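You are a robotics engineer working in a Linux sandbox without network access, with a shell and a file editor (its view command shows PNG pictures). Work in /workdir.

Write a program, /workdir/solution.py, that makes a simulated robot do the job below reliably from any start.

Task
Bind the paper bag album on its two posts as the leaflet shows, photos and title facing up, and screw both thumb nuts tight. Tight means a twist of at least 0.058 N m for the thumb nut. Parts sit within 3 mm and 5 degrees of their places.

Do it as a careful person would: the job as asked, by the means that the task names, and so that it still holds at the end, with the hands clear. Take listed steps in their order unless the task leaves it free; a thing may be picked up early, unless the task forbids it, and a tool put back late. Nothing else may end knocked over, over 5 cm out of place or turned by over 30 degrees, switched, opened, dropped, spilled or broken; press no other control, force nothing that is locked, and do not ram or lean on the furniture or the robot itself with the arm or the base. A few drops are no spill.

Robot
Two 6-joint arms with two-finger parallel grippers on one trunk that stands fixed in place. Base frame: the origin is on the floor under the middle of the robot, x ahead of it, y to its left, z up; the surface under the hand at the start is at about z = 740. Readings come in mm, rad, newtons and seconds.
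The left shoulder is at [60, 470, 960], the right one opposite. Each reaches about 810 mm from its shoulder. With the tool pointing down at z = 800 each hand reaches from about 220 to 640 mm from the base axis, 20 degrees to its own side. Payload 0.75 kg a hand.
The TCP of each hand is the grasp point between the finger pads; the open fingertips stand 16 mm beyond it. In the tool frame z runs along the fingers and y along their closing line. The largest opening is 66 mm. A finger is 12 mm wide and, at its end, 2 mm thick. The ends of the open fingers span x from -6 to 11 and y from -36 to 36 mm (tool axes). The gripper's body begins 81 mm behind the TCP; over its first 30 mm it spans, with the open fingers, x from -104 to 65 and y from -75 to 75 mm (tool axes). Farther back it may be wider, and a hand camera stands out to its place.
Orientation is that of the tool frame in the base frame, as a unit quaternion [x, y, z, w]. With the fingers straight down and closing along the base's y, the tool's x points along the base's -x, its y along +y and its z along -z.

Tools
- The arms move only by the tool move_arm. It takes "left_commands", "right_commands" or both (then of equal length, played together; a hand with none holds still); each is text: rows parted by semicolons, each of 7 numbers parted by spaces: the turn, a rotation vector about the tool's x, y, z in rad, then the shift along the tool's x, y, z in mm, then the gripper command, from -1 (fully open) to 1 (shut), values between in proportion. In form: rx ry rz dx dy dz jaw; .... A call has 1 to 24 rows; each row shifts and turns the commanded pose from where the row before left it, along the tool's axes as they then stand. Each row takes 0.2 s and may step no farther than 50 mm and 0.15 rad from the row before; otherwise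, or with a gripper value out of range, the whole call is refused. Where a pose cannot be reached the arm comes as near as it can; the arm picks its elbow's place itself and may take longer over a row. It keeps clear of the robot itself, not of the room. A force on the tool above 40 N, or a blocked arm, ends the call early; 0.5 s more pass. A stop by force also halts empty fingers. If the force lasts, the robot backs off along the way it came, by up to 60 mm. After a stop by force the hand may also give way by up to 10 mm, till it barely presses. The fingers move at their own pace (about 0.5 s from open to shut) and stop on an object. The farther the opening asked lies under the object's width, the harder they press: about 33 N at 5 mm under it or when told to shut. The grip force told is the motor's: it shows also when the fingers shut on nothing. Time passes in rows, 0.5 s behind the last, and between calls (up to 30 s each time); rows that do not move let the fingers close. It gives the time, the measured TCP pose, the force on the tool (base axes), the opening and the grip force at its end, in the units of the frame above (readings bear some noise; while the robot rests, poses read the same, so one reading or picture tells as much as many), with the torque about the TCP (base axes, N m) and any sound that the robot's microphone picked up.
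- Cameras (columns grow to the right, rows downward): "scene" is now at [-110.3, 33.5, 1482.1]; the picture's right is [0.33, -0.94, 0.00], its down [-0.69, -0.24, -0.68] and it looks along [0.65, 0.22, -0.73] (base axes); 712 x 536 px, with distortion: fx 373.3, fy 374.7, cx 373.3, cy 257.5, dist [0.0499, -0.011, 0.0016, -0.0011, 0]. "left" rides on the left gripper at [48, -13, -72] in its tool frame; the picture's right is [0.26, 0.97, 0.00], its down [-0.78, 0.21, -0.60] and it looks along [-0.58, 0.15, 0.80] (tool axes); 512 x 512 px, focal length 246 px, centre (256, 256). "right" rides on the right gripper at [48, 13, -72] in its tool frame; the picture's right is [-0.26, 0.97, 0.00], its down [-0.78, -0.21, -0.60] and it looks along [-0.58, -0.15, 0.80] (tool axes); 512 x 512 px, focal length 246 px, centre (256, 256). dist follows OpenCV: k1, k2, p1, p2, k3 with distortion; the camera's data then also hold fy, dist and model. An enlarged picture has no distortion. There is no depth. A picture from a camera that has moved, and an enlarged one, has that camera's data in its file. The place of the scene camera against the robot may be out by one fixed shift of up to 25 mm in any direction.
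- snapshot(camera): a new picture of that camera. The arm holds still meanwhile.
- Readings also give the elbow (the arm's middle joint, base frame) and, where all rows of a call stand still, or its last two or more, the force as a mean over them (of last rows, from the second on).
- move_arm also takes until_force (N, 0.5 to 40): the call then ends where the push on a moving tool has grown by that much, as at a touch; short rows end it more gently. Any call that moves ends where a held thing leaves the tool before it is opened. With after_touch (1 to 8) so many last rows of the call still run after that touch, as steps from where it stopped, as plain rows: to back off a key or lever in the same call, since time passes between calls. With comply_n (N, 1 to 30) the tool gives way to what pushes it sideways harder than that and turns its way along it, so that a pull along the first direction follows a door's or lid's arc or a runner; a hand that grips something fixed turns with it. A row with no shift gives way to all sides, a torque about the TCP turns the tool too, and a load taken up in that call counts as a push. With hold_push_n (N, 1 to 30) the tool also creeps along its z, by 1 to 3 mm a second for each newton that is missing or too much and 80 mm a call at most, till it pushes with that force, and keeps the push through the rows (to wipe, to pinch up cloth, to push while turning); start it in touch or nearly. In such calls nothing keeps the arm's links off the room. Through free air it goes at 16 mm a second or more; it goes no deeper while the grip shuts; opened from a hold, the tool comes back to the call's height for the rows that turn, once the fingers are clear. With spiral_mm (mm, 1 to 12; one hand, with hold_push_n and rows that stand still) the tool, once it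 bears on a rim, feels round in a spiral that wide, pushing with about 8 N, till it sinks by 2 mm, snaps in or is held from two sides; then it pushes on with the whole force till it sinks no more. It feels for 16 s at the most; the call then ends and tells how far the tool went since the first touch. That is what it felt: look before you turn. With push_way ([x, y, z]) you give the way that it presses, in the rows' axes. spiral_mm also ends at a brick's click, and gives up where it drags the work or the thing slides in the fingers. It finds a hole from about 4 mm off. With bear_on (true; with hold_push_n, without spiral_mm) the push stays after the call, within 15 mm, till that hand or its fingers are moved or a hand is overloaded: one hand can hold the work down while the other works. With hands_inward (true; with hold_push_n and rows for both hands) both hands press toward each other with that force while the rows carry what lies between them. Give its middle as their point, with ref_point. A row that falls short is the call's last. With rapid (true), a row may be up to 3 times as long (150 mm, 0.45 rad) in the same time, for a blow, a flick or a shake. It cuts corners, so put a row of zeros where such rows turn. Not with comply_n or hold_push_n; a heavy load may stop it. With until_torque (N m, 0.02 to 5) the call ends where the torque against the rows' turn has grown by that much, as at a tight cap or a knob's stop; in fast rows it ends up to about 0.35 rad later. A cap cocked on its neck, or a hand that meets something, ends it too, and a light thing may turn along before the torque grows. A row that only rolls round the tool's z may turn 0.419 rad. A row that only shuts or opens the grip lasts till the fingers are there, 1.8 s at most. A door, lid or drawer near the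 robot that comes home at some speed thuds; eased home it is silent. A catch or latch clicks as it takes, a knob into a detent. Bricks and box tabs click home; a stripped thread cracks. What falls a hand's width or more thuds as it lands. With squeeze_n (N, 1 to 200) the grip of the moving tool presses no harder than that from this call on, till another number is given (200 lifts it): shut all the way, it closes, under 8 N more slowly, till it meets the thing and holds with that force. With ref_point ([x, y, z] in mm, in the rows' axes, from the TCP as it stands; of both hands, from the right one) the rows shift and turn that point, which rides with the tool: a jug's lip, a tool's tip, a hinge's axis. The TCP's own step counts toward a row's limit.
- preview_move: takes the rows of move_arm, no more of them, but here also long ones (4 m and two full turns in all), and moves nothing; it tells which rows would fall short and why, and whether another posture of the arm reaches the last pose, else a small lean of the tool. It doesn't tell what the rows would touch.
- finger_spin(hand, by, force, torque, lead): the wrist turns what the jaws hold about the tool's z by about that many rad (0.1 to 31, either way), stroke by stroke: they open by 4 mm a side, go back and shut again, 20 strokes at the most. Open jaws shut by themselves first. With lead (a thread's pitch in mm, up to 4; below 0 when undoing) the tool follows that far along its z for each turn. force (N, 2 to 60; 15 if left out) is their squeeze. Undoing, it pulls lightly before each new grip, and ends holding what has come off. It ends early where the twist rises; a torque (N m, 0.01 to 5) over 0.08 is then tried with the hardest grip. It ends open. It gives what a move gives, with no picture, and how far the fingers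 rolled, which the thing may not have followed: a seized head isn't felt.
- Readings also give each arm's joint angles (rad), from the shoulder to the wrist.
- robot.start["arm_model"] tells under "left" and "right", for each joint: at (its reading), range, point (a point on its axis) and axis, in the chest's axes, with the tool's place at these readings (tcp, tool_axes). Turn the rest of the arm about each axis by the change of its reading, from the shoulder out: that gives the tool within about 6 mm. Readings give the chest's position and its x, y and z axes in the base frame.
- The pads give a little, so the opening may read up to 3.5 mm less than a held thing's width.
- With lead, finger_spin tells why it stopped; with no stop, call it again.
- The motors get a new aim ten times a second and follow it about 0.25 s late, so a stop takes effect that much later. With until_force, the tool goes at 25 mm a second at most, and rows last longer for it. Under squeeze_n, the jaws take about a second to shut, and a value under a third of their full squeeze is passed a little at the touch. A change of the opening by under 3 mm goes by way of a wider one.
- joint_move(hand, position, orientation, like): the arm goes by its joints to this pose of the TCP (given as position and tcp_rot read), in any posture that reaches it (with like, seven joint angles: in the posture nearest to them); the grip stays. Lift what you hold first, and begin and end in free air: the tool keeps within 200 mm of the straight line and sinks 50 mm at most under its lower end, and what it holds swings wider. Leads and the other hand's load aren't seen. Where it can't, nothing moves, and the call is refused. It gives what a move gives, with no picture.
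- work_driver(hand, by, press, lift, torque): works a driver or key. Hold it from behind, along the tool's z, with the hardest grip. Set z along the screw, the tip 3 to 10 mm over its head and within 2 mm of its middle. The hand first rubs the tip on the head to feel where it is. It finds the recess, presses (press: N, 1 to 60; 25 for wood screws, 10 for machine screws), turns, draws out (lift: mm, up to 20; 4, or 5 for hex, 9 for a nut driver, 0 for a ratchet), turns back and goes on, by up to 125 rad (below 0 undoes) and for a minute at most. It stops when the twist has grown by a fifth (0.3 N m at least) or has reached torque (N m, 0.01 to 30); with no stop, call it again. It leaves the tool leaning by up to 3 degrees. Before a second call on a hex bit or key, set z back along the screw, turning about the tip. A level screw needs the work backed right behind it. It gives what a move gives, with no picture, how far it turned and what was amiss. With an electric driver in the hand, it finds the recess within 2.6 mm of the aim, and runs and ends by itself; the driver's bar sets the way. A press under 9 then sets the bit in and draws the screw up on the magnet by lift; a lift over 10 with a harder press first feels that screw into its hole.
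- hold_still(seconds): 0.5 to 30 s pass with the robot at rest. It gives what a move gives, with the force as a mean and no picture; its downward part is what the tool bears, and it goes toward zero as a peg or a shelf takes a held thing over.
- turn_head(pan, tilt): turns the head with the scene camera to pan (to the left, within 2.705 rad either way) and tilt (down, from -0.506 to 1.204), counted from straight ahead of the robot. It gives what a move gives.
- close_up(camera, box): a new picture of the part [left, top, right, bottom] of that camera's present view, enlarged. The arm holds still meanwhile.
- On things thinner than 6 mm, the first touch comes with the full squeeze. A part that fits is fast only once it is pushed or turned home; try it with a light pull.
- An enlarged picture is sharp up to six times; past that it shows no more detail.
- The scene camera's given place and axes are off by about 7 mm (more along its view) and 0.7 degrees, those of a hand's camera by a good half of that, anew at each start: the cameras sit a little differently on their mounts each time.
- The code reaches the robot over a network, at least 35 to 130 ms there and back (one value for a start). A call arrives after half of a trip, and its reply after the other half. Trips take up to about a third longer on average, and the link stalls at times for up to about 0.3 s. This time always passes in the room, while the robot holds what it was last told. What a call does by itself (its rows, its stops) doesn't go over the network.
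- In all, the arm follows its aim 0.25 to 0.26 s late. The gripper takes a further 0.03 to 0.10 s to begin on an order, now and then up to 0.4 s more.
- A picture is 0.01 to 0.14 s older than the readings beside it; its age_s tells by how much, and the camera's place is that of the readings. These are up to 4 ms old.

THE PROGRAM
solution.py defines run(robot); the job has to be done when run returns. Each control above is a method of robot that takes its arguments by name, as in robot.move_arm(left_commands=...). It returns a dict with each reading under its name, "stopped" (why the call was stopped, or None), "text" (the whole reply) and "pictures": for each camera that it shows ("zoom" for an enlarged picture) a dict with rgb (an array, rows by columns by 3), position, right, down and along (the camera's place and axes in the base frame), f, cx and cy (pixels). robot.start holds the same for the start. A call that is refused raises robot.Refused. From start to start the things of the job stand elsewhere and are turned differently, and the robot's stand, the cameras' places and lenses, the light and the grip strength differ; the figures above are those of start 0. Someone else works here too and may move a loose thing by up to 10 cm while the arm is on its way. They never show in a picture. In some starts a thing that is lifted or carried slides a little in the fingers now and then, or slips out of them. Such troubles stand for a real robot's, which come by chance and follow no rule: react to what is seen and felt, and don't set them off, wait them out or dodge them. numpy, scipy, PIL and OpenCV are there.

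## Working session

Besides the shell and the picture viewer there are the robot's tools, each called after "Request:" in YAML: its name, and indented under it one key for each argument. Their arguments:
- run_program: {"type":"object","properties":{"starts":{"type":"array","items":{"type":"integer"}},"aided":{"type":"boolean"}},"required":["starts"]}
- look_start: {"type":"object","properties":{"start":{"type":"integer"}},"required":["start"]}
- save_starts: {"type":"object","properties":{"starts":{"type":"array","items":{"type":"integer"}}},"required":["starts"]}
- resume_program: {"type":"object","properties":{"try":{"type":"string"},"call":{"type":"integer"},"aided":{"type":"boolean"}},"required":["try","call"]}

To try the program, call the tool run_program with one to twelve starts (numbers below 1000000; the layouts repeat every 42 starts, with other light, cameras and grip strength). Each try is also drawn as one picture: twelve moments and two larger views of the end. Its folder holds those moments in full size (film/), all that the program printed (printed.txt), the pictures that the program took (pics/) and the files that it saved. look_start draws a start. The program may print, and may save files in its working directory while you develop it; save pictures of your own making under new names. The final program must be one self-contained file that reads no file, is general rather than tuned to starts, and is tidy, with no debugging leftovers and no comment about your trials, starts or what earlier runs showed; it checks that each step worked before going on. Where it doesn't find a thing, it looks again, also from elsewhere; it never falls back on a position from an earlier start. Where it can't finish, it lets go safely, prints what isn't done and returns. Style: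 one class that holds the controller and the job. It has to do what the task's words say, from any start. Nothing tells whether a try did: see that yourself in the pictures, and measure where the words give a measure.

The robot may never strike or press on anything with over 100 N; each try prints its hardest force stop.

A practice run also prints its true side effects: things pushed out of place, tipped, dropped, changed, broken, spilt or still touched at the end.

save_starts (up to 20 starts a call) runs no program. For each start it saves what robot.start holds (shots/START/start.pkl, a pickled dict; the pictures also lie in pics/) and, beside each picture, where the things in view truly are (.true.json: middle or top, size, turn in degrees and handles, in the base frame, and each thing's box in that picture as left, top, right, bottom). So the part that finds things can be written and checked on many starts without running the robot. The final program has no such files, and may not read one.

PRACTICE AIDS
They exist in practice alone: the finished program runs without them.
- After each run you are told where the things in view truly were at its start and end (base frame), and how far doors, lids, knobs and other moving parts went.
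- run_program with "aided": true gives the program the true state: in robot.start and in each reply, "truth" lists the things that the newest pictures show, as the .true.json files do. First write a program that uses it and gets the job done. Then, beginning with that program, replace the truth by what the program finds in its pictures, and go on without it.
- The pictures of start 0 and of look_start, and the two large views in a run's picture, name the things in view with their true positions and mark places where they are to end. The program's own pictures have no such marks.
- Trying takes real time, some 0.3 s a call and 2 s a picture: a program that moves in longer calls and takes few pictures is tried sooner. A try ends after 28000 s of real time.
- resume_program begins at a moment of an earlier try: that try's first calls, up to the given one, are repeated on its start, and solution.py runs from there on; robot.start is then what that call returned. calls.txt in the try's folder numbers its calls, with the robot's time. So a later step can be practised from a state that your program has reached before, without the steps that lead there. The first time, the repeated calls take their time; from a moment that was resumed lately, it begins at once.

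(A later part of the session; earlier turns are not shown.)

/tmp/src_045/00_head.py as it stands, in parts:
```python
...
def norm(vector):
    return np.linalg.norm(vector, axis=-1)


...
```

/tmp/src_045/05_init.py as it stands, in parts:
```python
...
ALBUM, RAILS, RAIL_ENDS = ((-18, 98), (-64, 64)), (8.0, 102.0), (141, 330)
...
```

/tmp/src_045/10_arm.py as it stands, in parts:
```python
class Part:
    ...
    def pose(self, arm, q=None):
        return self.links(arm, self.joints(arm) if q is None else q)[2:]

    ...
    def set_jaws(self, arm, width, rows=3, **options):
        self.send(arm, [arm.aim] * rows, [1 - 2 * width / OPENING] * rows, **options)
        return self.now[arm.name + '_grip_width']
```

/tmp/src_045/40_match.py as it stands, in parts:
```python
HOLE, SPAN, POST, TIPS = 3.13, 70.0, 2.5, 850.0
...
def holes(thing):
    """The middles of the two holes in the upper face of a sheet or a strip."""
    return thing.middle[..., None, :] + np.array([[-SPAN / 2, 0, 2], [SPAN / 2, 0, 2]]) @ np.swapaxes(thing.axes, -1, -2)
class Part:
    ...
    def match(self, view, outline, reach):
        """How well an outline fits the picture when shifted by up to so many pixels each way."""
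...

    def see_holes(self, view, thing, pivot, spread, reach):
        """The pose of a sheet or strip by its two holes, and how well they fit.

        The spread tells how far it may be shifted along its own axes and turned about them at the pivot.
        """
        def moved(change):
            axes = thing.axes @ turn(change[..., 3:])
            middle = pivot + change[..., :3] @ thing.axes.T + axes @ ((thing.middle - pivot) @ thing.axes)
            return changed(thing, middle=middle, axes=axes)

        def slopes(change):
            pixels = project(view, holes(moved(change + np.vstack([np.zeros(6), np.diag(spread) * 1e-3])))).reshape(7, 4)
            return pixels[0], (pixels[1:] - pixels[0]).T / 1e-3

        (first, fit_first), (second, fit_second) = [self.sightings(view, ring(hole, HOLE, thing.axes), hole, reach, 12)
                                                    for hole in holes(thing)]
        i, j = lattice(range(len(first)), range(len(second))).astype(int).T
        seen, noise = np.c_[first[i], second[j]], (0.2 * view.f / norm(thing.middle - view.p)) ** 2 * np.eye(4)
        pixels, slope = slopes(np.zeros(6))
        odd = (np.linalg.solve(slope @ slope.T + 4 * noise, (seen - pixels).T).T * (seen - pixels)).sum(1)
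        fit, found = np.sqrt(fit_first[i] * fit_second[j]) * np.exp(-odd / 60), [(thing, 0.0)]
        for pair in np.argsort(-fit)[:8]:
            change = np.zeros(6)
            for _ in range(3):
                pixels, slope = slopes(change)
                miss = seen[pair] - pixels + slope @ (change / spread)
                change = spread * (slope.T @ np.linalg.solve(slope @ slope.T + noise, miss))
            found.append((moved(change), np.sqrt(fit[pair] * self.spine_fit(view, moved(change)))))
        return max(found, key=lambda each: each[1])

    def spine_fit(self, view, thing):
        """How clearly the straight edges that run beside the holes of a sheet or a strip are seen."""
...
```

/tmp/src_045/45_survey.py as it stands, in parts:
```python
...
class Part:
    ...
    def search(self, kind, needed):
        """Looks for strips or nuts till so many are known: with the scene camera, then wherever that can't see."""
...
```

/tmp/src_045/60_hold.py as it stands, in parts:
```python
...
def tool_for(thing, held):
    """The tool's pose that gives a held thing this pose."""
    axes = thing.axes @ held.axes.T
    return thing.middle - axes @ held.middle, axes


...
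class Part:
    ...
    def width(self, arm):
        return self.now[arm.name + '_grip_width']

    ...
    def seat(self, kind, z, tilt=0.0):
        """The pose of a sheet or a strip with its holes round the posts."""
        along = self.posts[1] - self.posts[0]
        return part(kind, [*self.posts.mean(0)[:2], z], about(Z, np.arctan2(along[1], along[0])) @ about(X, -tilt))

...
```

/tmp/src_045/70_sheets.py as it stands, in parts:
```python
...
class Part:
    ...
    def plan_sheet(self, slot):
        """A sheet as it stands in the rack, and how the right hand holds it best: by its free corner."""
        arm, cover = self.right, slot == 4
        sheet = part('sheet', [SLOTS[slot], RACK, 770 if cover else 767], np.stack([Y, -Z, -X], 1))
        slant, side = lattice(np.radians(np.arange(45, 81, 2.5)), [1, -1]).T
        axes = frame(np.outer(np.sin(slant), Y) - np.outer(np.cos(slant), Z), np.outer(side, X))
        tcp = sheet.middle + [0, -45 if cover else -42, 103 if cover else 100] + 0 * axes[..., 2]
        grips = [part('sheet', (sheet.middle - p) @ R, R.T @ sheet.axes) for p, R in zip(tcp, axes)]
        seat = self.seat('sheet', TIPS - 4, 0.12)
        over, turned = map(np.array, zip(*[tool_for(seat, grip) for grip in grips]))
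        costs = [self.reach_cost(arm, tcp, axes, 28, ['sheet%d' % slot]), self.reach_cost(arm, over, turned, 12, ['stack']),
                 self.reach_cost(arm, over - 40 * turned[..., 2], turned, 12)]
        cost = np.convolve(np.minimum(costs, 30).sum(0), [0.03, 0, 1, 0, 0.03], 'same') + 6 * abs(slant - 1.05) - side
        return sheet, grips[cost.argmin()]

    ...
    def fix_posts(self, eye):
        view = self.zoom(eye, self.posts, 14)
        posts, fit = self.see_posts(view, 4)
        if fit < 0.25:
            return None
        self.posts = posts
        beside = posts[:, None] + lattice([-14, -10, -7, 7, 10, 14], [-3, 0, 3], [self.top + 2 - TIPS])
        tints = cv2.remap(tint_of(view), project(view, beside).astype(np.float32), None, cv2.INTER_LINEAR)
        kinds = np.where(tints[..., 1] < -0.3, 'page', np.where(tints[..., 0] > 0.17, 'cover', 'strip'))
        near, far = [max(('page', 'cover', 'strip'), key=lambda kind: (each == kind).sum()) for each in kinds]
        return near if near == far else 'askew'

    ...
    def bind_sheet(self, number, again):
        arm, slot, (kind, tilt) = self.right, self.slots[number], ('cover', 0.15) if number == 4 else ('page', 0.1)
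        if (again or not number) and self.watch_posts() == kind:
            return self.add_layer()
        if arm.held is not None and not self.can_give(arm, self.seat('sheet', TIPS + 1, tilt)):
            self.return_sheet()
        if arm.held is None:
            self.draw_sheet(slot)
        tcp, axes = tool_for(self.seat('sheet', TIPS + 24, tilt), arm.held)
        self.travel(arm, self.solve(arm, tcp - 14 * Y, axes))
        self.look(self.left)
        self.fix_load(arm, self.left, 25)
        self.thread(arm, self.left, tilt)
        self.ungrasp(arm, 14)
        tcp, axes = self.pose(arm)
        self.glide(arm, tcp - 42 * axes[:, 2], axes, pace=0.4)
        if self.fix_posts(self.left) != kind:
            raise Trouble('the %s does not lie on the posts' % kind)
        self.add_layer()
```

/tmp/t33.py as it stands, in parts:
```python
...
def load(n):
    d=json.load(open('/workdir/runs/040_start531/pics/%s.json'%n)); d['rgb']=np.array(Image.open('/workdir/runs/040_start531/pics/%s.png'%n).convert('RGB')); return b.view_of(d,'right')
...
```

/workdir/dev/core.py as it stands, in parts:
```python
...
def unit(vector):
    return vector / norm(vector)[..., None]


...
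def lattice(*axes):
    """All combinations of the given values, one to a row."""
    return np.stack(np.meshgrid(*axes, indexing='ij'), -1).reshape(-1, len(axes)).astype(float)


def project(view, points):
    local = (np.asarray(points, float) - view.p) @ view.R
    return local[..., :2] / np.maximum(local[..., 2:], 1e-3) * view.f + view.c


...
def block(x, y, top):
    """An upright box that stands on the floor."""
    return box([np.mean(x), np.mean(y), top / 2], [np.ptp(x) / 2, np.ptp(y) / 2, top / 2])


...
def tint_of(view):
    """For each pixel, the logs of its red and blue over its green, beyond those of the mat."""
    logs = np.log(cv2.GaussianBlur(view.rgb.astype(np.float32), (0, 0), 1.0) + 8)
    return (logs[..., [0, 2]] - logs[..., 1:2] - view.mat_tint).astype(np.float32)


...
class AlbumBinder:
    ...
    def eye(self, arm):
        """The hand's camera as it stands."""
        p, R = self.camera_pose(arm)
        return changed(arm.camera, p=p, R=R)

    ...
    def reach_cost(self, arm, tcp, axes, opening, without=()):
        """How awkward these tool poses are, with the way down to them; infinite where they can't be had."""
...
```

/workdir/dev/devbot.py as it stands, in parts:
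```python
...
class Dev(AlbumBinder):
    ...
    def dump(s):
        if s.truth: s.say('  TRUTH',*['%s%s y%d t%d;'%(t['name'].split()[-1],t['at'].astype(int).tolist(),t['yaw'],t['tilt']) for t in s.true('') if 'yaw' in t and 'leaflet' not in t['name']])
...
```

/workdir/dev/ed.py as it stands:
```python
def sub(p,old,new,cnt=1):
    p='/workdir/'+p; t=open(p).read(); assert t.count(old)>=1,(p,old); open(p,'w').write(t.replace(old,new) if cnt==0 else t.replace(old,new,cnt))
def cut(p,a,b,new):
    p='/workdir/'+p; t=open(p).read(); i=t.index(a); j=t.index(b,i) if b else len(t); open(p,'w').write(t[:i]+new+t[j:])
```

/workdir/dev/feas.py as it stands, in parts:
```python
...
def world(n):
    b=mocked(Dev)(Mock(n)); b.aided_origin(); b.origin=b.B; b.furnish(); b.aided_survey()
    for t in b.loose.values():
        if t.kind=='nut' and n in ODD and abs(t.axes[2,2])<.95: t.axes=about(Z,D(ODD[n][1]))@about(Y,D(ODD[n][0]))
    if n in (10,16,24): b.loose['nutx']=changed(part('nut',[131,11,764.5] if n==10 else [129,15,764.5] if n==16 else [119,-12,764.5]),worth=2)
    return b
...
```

View /tmp/m.png

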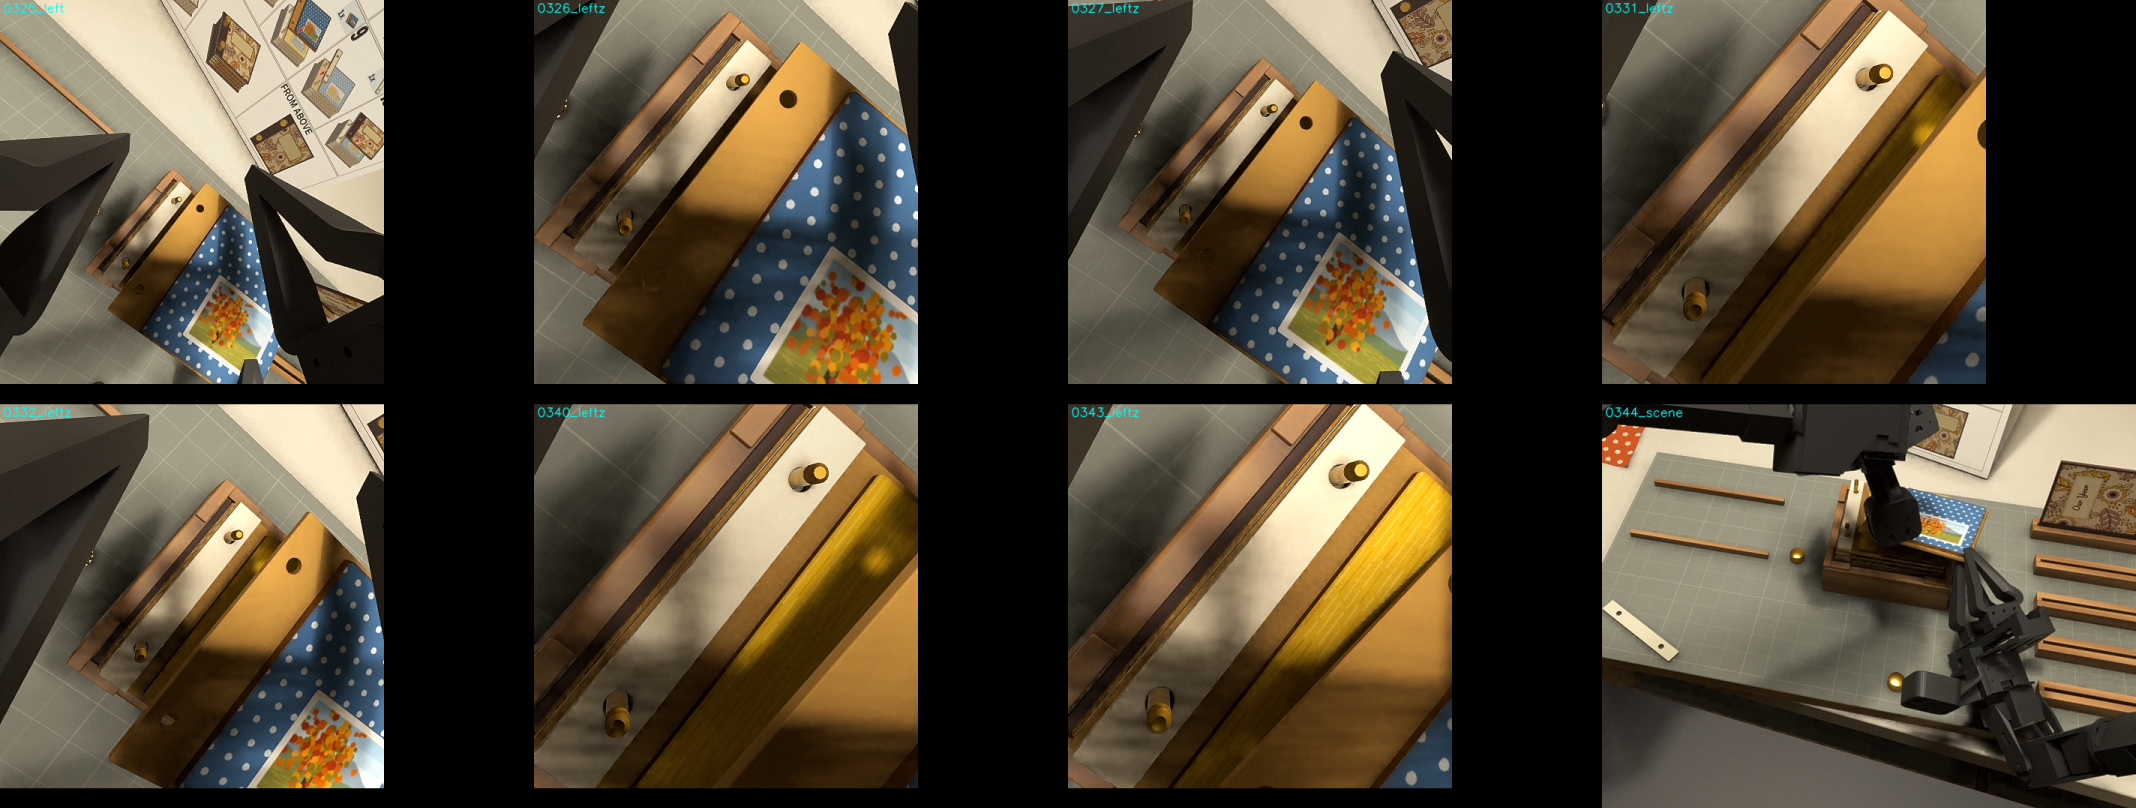

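```bash
cd /workdir
cat > dev/fits.py <<'E'
import re,glob,numpy as np,collections
first=[];allf=collections.defaultdict(list)
for f in sorted(glob.glob('runs/0[34]*/out.txt')):
    if int(f[5:8])<37 or f[5:8]=='041': continue
    step=None;k=0
    for l in open(f):
        m=re.search(r'STEP (\w+) \((\d)',l)
        if m: step=(m[1],int(m[2]));k=0
        m=re.match(r'(\d+) +holes fit (\S+) moved \[(.*?)\] rel',l)
        if m:
            kind='strip' if step[0]=='bind_strip' else 'cover' if step[1]==4 else 'page'
            v=np.array(m[3].split(),float).reshape(2,3); allf[kind,min(k,1)].append(float(m[2]))
            if kind!='strip' and k==0: first.append((kind,f[5:17],m[1],float(m[2]),v))
            k+=1
for k,v in sorted(allf.items()): print(k,len(v),np.percentile(v,[0,1,5,20,50]).round(2))
for kind in('page','cover'):
    V=np.array([v for k,_,_,_,v in first if k==kind]); d=np.linalg.norm(V.mean(1)[:,:2],axis=1)
    print(kind,len(d),np.histogram(d,[0,2,4,6,8,10,13,16,20,30,99])[0],'z',np.percentile(V[:,:,2],[0,1,50,99,100]).round(1))
for k,f,n,fit,v in first:
    if fit<0.45 or np.linalg.norm(v.mean(0))>13: print(k,f,n,fit,v.ravel().round().astype(int))
E
python3 dev/fits.py; sed -n '1,/def see_holes/p' src/40_match.py | head -75; sed -n '/^def tint_of/,/^def /p' src/*.py | head -12
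```

```text
('cover', 0) 83 [0.22 0.39 0.46 0.5  0.58]
('cover', 1) 291 [0.08 0.1  0.16 0.29 0.44]
('page', 0) 332 [0.2  0.47 0.55 0.6  0.65]
('page', 1) 681 [0.37 0.45 0.48 0.52 0.56]
('strip', 0) 331 [0.35 0.38 0.44 0.48 0.52]
('strip', 1) 364 [0.34 0.38 0.41 0.52 0.57]
page 332 [222  36  24  23  14   5   2   3   3   0] z [-10.2  -7.   -2.8   0.6   2.4]
cover 83 [59 10  3  5  3  2  0  0  1  0] z [-6.2 -5.8 -1.4  2.9  4.3]
cover 037_start178 312 0.43 [-1  1 -1 -1  1 -2]
page 037_start199 117 0.2 [ 2 25 -3  2 25 -3]
page 037_start209 162 0.47 [-21   4  -7 -22  19  -9]
page 038_start232 267 0.47 [-17   5  -3 -18  18  -5]
page 038_start318 202 0.64 [15  0 -3 14 -9 -3]
page 038_start321 227 0.65 [ 16  -1  -3  16 -11  -3]
cover 038_start321 382 0.45 [-17   9  -4 -18  21  -6]
page 038_start53/ 206 0.61 [14  0 -3 13 -9 -3]
cover 044_start688 336 0.22 [-2 -4  3 -2 -9  4]
cover 045_start682 303 0.44 [-1  1 -1 -1  1 -2]
page 045_start720 214 0.6 [11 -3 -5 11 -9 -6]
page 046_start778 58 0.54 [-11   9  -5 -12  21  -6]
page 046_start780 326 0.27 [  6  16  -9   6  16 -10]
HOLE, SPAN, POST, TIPS = 3.13, 70.0, 2.5, 850.0
# A nut's radius at some heights over its middle.
NUT_SHAPE = ((-6.5, 9.0), (4.3, 9.0), (5.8, 8.5), (7.3, 4.5), (7.5, 0.1))
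# The corners of the open fingers' ends, in the tool's frame.
FINGERTIPS = (np.array([[10.9, 10.75, 0], [7.4, 3.75, 16], [7.4, 0, 16], [-0.6, 0, 16], [-4.6, 0.25, 0]])
              + OPENING / 2 * Y) * np.array([[[1, -1, 1]], [[1, 1, 1]]])
#FUNC
def ring(middle, radius, axes=np.eye(3), count=24):
    """Points and tangents round a circle."""
    angle = np.arange(count) * 2 * np.pi / count
    out = np.stack([np.cos(angle), np.sin(angle), 0 * angle], 1) @ axes.T
    return np.stack([middle + radius * out, np.cross(axes[:, 2], out)], 1)


def stroke(start, end, count):
    """Points and tangents along a straight edge."""
    return np.stack([np.linspace(start, end, count), [unit(np.subtract(end, start))] * count], 1)


def rectangle(x, y, z, spacing):
    """Points and tangents round a level rectangle."""
    ends = np.array([[x[i], y[j], z] for i, j in ((0, 0), (1, 0), (1, 1), (0, 1), (0, 0))], float)
    return np.vstack([stroke(a, b, int(norm(b - a) / spacing) + 3)[1:-1] for a, b in zip(ends, ends[1:])])


def holes(thing):
    """The middles of the two holes in the upper face of a sheet or a strip."""
    return thing.middle[..., None, :] + np.array([[-SPAN / 2, 0, 2], [SPAN / 2, 0, 2]]) @ np.swapaxes(thing.axes, -1, -2)
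class Part:
    # ------------------------------------------------------ matching outlines

    @staticmethod
    def edges(view, blur=1.2):
        """For each pixel, how clearly an edge runs through it and which way it faces."""
        if view.edges is None:
            logs = np.log(cv2.GaussianBlur(view.rgb.astype(np.float32), (0, 0), blur) + 25)
            dx, dy = cv2.Sobel(logs, -1, 1, 0) / 8, cv2.Sobel(logs, -1, 0, 1) / 8
            xx, xy, yy = (dx * dx).sum(-1), (dx * dy).sum(-1), (dy * dy).sum(-1)
            size = np.sqrt(xx + yy) + 1e-6
            clear = size / (size + 3 * np.median(size) + 0.01) * size / cv2.dilate(size, np.ones((3, 3), np.uint8))
            view.edges = np.dstack([xx - yy, 2 * xy]) * (clear / size ** 2)[..., None]
        return view.edges

    def match(self, view, outline, reach):
        """How well an outline fits the picture when shifted by up to so many pixels each way."""
        edges = np.pad(self.edges(view), ((2 * reach + 1,) * 2,) * 2 + ((0, 0),))
        pixels = project(view, outline[:, 0])
        along = project(view, outline[:, 0] + 0.1 * outline[:, 1]) - pixels
        facing = 2 * np.arctan2(along[:, 0], -along[:, 1])
        score, size = np.zeros((2 * reach + 1,) * 2, np.float32), np.array(view.rgb.shape[1::-1])
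        for (u, v), angle in zip(np.round(np.clip(pixels, -reach - 1, size + reach)).astype(int) + reach + 1, facing):
            patch = edges[v:v + 2 * reach + 1, u:u + 2 * reach + 1]
            score += np.maximum(patch[..., 0] * np.cos(angle) + patch[..., 1] * np.sin(angle), 0)
        return cv2.GaussianBlur(score / len(outline), (0, 0), 0.8)

    def sightings(self, view, outline, middle, reach, count=6):
        """The pixels where an outline's middle may be, within so many mm, and how well each fits."""
        reach = int(reach * view.f / ((middle - view.p) @ view.R[:, 2])) + 2
        score = self.match(view, outline, reach)
        peak = score >= cv2.dilate(score, np.ones((5, 5), np.uint8))
        peak[[0, -1]] = peak[:, [0, -1]] = False
        v, u = np.nonzero(peak)
        best = np.argsort(-score[v, u])[:count]
        v, u = v[best], u[best]
        top = score[v, u]
        fine = [0.5 * (low - high) / np.minimum(low + high - 2 * top, -1e-6)
                for low, high in ((score[v, u - 1], score[v, u + 1]), (score[v - 1, u], score[v + 1, u]))]
        return project(view, middle) + np.c_[u + fine[0], v + fine[1]] - reach, top

    @staticmethod
    def post_outline(view, tip, length):
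        toward = unit((view.p - tip) * [1, 1, 0] + 1e-6)
        side = POST * np.cross(Z, toward)
        rim = ring(tip - Z, POST, count=20)
        slope = norm((view.p - tip)[:2]) / (view.p - tip)[2]
def tint_of(view):
    """For each pixel, the logs of its red and blue over its green, beyond those of the mat."""
    logs = np.log(cv2.GaussianBlur(view.rgb.astype(np.float32), (0, 0), 1.0) + 8)
    return (logs[..., [0, 2]] - logs[..., 1:2] - view.mat_tint).astype(np.float32)


def disc(diameter):
```

```bash
cd /workdir; cat > /tmp/mat.py <<'E'
import sys; sys.path.insert(0,'/workdir/dev')
from core import *
import re,glob,pickle,collections,os
from multiprocessing import Pool
def one(f):
    out=[];step=None;posts=None
    for l in open(f):
        m=re.search(r'STEP (\w+) \((\d)',l)
        if m: step=(m[1],int(m[2]))
        m=re.search(r'posts fit (\S+) \[(.*?)\]',l)
        if m and float(m[1])>=.25: posts=np.c_[np.array(m[2].split(),float).reshape(2,2),[850,850]]
        m=re.match(r'(\d+) +holes fit (\S+) moved \[(.*?)\] rel \[(.*?)\]',l)
        if m and posts is not None:
            kind='strip' if step[0]=='bind_strip' else 'cover' if step[1]==4 else 'page'
            H=posts+np.array(m[4].split(),float).reshape(2,3)
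            g=glob.glob(os.path.dirname(f)+'/v%04d_*z.pkl'%int(m[1]))
            if not g: continue
            v=pickle.load(open(g[0],'rb')); x=unit(H[1]-H[0]); R=np.stack([x,unit(np.cross(Z,x)),Z],1)
            P=H[:,None]+lattice([-14,-10,-7,7,10,14],[-3,0,3],[0])@R.T
            t=cv2.remap(tint_of(v),project(v,P).astype(np.float32),None,cv2.INTER_LINEAR)
            ks=np.where(t[...,1]<-.3,'page',np.where(t[...,0]>.17,'cover','strip'))
            out.append((kind,float(m[2]),(ks==kind).mean(1),f[5:17],m[1],np.median(t.reshape(-1,2),0),np.array(m[3].split(),float)))
    return out
if __name__=='__main__':
    fs=[f for f in sorted(glob.glob('runs/0[34]*/out.txt')) if int(f[5:8])>=37]
    R=sum(Pool(8).map(one,fs),[]); pickle.dump(R,open('/tmp/mat.pkl','wb'))
    for kind in('page','cover','strip'):
        S=np.array([r[2].mean() for r in R if r[0]==kind and r[1]>.33]); print(kind,len(S),np.histogram(S,[0,.1,.2,.3,.4,.5,.6,.7,.8,.9,1.01])[0])
    for r in [r for r in R if r[1]>.33 and r[2].mean()<.5][:40]: print(r[0],r[1],r[2].round(1),r[3],r[4],r[5].round(2),r[6].round().astype(int))
E
time python3 /tmp/mat.py; grep -h -A8 "^117   holes" runs/037_start199/out.txt | cut -c1-150
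```

```text
page 1155 [  4   0   0   0   0   0   0   2 193 956]
cover 365 [  0   0   0   0   0   0   0   1  68 296]
strip 799 [  0   0   0   0   0   0   2  19  70 708]
page 0.43 [0. 0.] 046_start780 327 [ 0.07 -0.06] [  2  13 -27   2  12 -36]
page 0.37 [0. 0.] 046_start780 331 [ 0.09 -0.08] [  0   1 -12   0   0 -14]
page 0.47 [0. 0.] 046_start780 332 [ 0.07 -0.06] [  0  -1 -15   0  -2 -19]
page 0.43 [0. 0.] 046_start780 340 [ 0.04 -0.04] [-2  0 -7 -2  0 -8]
117   holes fit 0.20 moved [ 1.76 25.42 -2.99  1.75 24.75 -2.85] rel [ 3.48 10.98 22.17  3.64 10.6  22.44]
118   holes fit 0.58 moved [-18.9    8.97  -4.   -20.31  22.64  -5.57] rel [-17.18  -5.46  21.15 -18.42   8.5   19.72]
120   settle 0.59 in 2
121   holes fit 0.49 moved [-0.18 -0.06  1.45 -0.18  0.27  1.64] rel [-0.39  1.35 12.24 -0.22  1.58 12.55]
122   settle 0.30 in 1
125   holes fit 0.54 moved [-0.88 -0.13 -0.09 -0.88 -0.64 -0.03] rel [-0.22  0.11 -3.6  -0.06 -0.41 -3.79]
126   jaws 14 -> 13.7 0.3 dt 1.5
128   posts fit 0.54 [ 4.97 52.54 74.92 52.22]
128   uppermost page
real	0m23.497s
user	0m27.748s
sys	0m12.715s
```

```bash
cd /workdir; head -30 dev/feas.py | cut -c1-200; grep -n "gripped" src/*.py | cut -c1-160; cat dev/ed.py; grep -n "NEST\b\|^ALBUM\|^SLOTS\|^RACK\|def standing" src/*.py | cut -c1-220 | head
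```

```text
import sys,os,time; sys.path.insert(0,'/workdir/dev'); os.chdir('/tmp')
from mock import *
from devbot import *
ODD={22:(90,-90),25:(90,90),34:(90,90),5:(38,90)}
def world(n):
    b=mocked(Dev)(Mock(n)); b.aided_origin(); b.origin=b.B; b.furnish(); b.aided_survey()
    for t in b.loose.values():
        if t.kind=='nut' and n in ODD and abs(t.axes[2,2])<.95: t.axes=about(Z,D(ODD[n][1]))@about(Y,D(ODD[n][0]))
    if n in (10,16,24): b.loose['nutx']=changed(part('nut',[131,11,764.5] if n==10 else [129,15,764.5] if n==16 else [119,-12,764.5]),worth=2)
    return b
def tag(b,p,t,leg):
    return '%s%s%.0f/%d%s%s%s'%(t.kind[0],p.arm.name[0].upper(),min(p.cost,99),round(np.degrees(np.arctan2(-p.shut.axes[0,2],-p.shut.axes[2,2]))*-1),'k%.1f'%p.skew if p.skew else '','' if p.final else
if __name__=='__main__':
  for n in (map(int,sys.argv[1:]) if sys.argv[1:] else range(42)):
    t0=time.time(); b=world(n); out=[]
    for k in b.known('nut'):
        goal=part('nut',[75,52,853]); b.things['stack']=block((-18,98),(-64,64),846); late=b.plan_carry(k,goal,2).cost; b.things['stack']=block((-18,98),(-64,64),807)
        if not np.isfinite(late):
            for b.caution in (1,.2,-.6):
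                p=b.plan_carry(k,goal,2,False)
                if p.cost<99: break
            out.append('EARLY '+tag(b,p,b.loose[k],0)); b.caution=1
            if p.cost<99: b.loose[k]=p.placed
    for step,slot in enumerate((3,0,2,1,4,None)):
        if slot is not None: del b.things['sheet%d'%slot]; b.top=min(811+8*step,843); b.things['stack']=block((-18,98),(-64,64),b.top+3)
        kind='strip' if step<4 else 'nut'
        goal=part('strip',[40,52,846]) if step<4 else part('nut',[75 if step==4 else 5,52,853])
        names=[k for k,t in b.loose.items() if t.kind==kind]
        if not names: continue
        for leg in range(4):
src/10_arm.py:10:            aim=None, calls=0, trim=np.zeros((2, 6)), jaw=-1.0, held=None, gripped=0.0, best_score=0.0)
src/10_arm.py:127:            if arm.held is not None and self.width(arm) < 0.4 * arm.gripped:
src/50_grip.py:74:        """Poses on the free mat in which a loose thing may be put down to be gripped anew."""
src/60_hold.py:34:        arm.gripped = self.set_jaws(arm, 0, 1, squeeze_n=force)
src/60_hold.py:35:        return arm.gripped
src/70_sheets.py:59:            raise Trouble('no sheet was gripped')
src/75_loose.py:64:        """Slides a thing that is held too poorly to be lifted a little way, to where it can be gripped better."""
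src/78_board.py:27:            raise Trouble('the board cannot be gripped')
src/78_board.py:43:            raise Trouble('the board was not gripped')
def sub(p,old,new,cnt=1):
    p='/workdir/'+p; t=open(p).read(); assert t.count(old)>=1,(p,old); open(p,'w').write(t.replace(old,new) if cnt==0 else t.replace(old,new,cnt))
def cut(p,a,b,new):
    p='/workdir/'+p; t=open(p).read(); i=t.index(a); j=t.index(b,i) if b else len(t); open(p,'w').write(t[:i]+new+t[j:])
src/05_init.py:2:SLOTS, RACK, NEST = (-118.0, -60.0, -2.0, 56.0, 117.0), -235.0, ((-26, 106), (-72, 72))
src/05_init.py:3:ALBUM, RAILS, RAIL_ENDS = ((-18, 98), (-64, 64)), (8.0, 102.0), (141, 330)
src/05_init.py:6:def standing(slot):
src/05_init.py:21:                           stand=block((-900, 178 - self.origin[0]), (-1200, 1200), 835), nest=block(*NEST, 803),
src/20_see.py:95:        edges = [rectangle(*np.outer(BOARD, [-1, 1]), MAT, 12), rectangle(*NEST, 803, 6), rectangle(*ALBUM, 807, 6)]
src/75_loose.py:137:                      if self.loose[name].middle[0] > NEST[0][1] and self.plan_carry(name, goal, 2).cost > 14]
```

```bash
cd /workdir; python3 - <<'E'
import sys; sys.path.insert(0,'dev')
from ed import *
sub('src/10_arm.py',"held=None, gripped=0.0, best_score","held=None, best_score")
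sub('src/10_arm.py',"self.width(arm) < 0.4 * arm.gripped:","self.width(arm) < (0.4 if arm.held.kind == 'sheet' else 6.5):")
sub('src/60_hold.py',"""        arm.gripped = self.set_jaws(arm, 0, 1, squeeze_n=force)
        return arm.gripped
""","""        return self.set_jaws(arm, 0, 1, squeeze_n=force)
""")
sub('src/40_match.py',"""    def see_holes(self, view, thing, pivot, spread, reach):""","""    @staticmethod
    def material(view, hole, axes):
        \"\"\"Whether the picture shows a page, the cover or a strip beside a hole.\"\"\"
        beside = hole + lattice([-14, -10, -7, 7, 10, 14], [-3, 0, 3], [0]) @ axes.T
        tints = cv2.remap(tint_of(view), project(view, beside[None]).astype(np.float32), None, cv2.INTER_LINEAR)[0]
        kinds = np.where(tints[:, 1] < -0.3, 'page', np.where(tints[:, 0] > 0.17, 'cover', 'strip'))
        return max(('page', 'cover', 'strip'), key=lambda kind: (kinds == kind).sum())

    def see_holes(self, view, thing, pivot, spread, reach):""")
sub('src/40_match.py',"""        for pair in np.argsort(-fit)[:8]:
""","""        wanted = 'strip' if thing.kind == 'strip' else 'cover' if self.drawn == 4 else 'page'
        for pair in np.argsort(-fit)[:8]:
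""")
sub('src/40_match.py',"""            found.append((moved(change), np.sqrt(fit[pair] * self.spine_fit(view, moved(change)))))
""","""            pose = moved(change)
            if wanted in [self.material(view, hole, pose.axes) for hole in holes(pose)]:
                found.append((pose, np.sqrt(fit[pair] * self.spine_fit(view, pose))))
""")
cut('src/70_sheets.py',"        beside = posts[:, None]","        return near if near","""        near, far = [self.material(view, np.r_[post[:2], self.top + 2], np.eye(3)) for post in posts]
""")
sub('src/70_sheets.py',"tcp - 14 * Y, axes))","tcp + (-14, 8, -26)[again % 3] * Y, axes))")
sub('src/70_sheets.py',"103 if cover else 100]","103 if cover else DEPTH]")
E
grep -n "drawn" src/05_init.py; python3 dev/build.py; cat > /tmp/ps.py <<'E'
import sys; sys.path.insert(0,'/workdir/dev')
from feas import *
import core
seen=set()
for n in range(42):
    b=world(n); key=tuple(b.B[:2])
    if key in seen: continue
    seen.add(key); out=[]
    for depth in (100,86):
        core.DEPTH=depth; b=world(n); row=[]
        for step,slot in enumerate((3,0,2,1)):
            sheet,grip=b.plan_sheet(slot); tcp,axes=tool_for(sheet,grip); over,turned=tool_for(b.seat('sheet',TIPS-4,.12),grip)
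            c=b.reach_cost(b.right,tcp,axes,28,['sheet%d'%slot])+b.reach_cost(b.right,over,turned,12,['stack'])+b.reach_cost(b.right,over-40*turned[:,2],turned,12)
            row.append('%d%s:%.0f'%(round(np.degrees(np.arccos(-axes[2,2]))),'+-'[int(axes[0,1]<0)],min(c,99)))
            del b.things['sheet%d'%slot]; b.top=815+8*step; b.things['stack']=block(*ALBUM,b.top+3)
        out.append(' '.join(row))
    print([int(k) for k in key],' | '.join(out))
E
python3 /tmp/ps.py
```

```text
14:        self.head, self.slots, self.drawn, self.numbers = None, None, None, iter(range(10 ** 6))
15:        self.chance, self.misses, self.origin, self.board_drawn = np.random.default_rng(0), [], None, False
[465, 180] 58+:5 58+:5 58+:5 58+:5 | 55+:7 55+:7 52+:6 52+:6
[415, 130] 60+:99 60+:99 60+:99 60+:99 | 60+:99 60+:99 60+:99 60+:99
[465, -20] 63+:0 63+:0 63+:0 63+:0 | 63+:0 63+:0 63+:0 63+:0
[515, -20] 65+:0 65+:0 65+:0 65+:0 | 65+:0 65+:0 65+:0 65+:0
[515, 30] 63+:0 63+:0 63+:0 63+:0 | 60+:0 60+:0 60+:0 60+:0
[465, 130] 60+:1 60+:1 60+:1 60+:1 | 58+:1 58+:1 55+:1 55+:1
[465, 80] 60+:0 60+:0 60+:0 60+:0 | 60+:0 60+:0 60+:0 60+:0
[465, 30] 60+:0 60+:0 60+:0 60+:0 | 60+:0 60+:0 60+:0 60+:0
[465, -70] 68+:0 68+:0 68+:0 68+:0 | 65+:0 65+:0 65+:0 65+:0
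[415, -70] 63+:99 63+:99 63+:99 63+:99 | 63+:99 63+:99 63+:99 63+:99
[515, 80] 60+:0 60+:0 60+:0 60+:0 | 60+:1 60+:1 60+:1 60+:1
[415, 80] 60+:99 60+:99 60+:99 60+:99 | 60+:99 60+:99 60+:99 60+:99
[515, -70] 70+:0 70+:0 70+:0 70+:0 | 70+:0 70+:0 70+:0 70+:0
```

```bash
cd /workdir; sed -i 's/103 if cover else DEPTH\]/103 if cover else 86]/; s/holds it best: by its free corner\./holds it best: near its free corner./' src/70_sheets.py; python3 dev/build.py; cp dev/front.py solution.py
```

```text
(no output)
```

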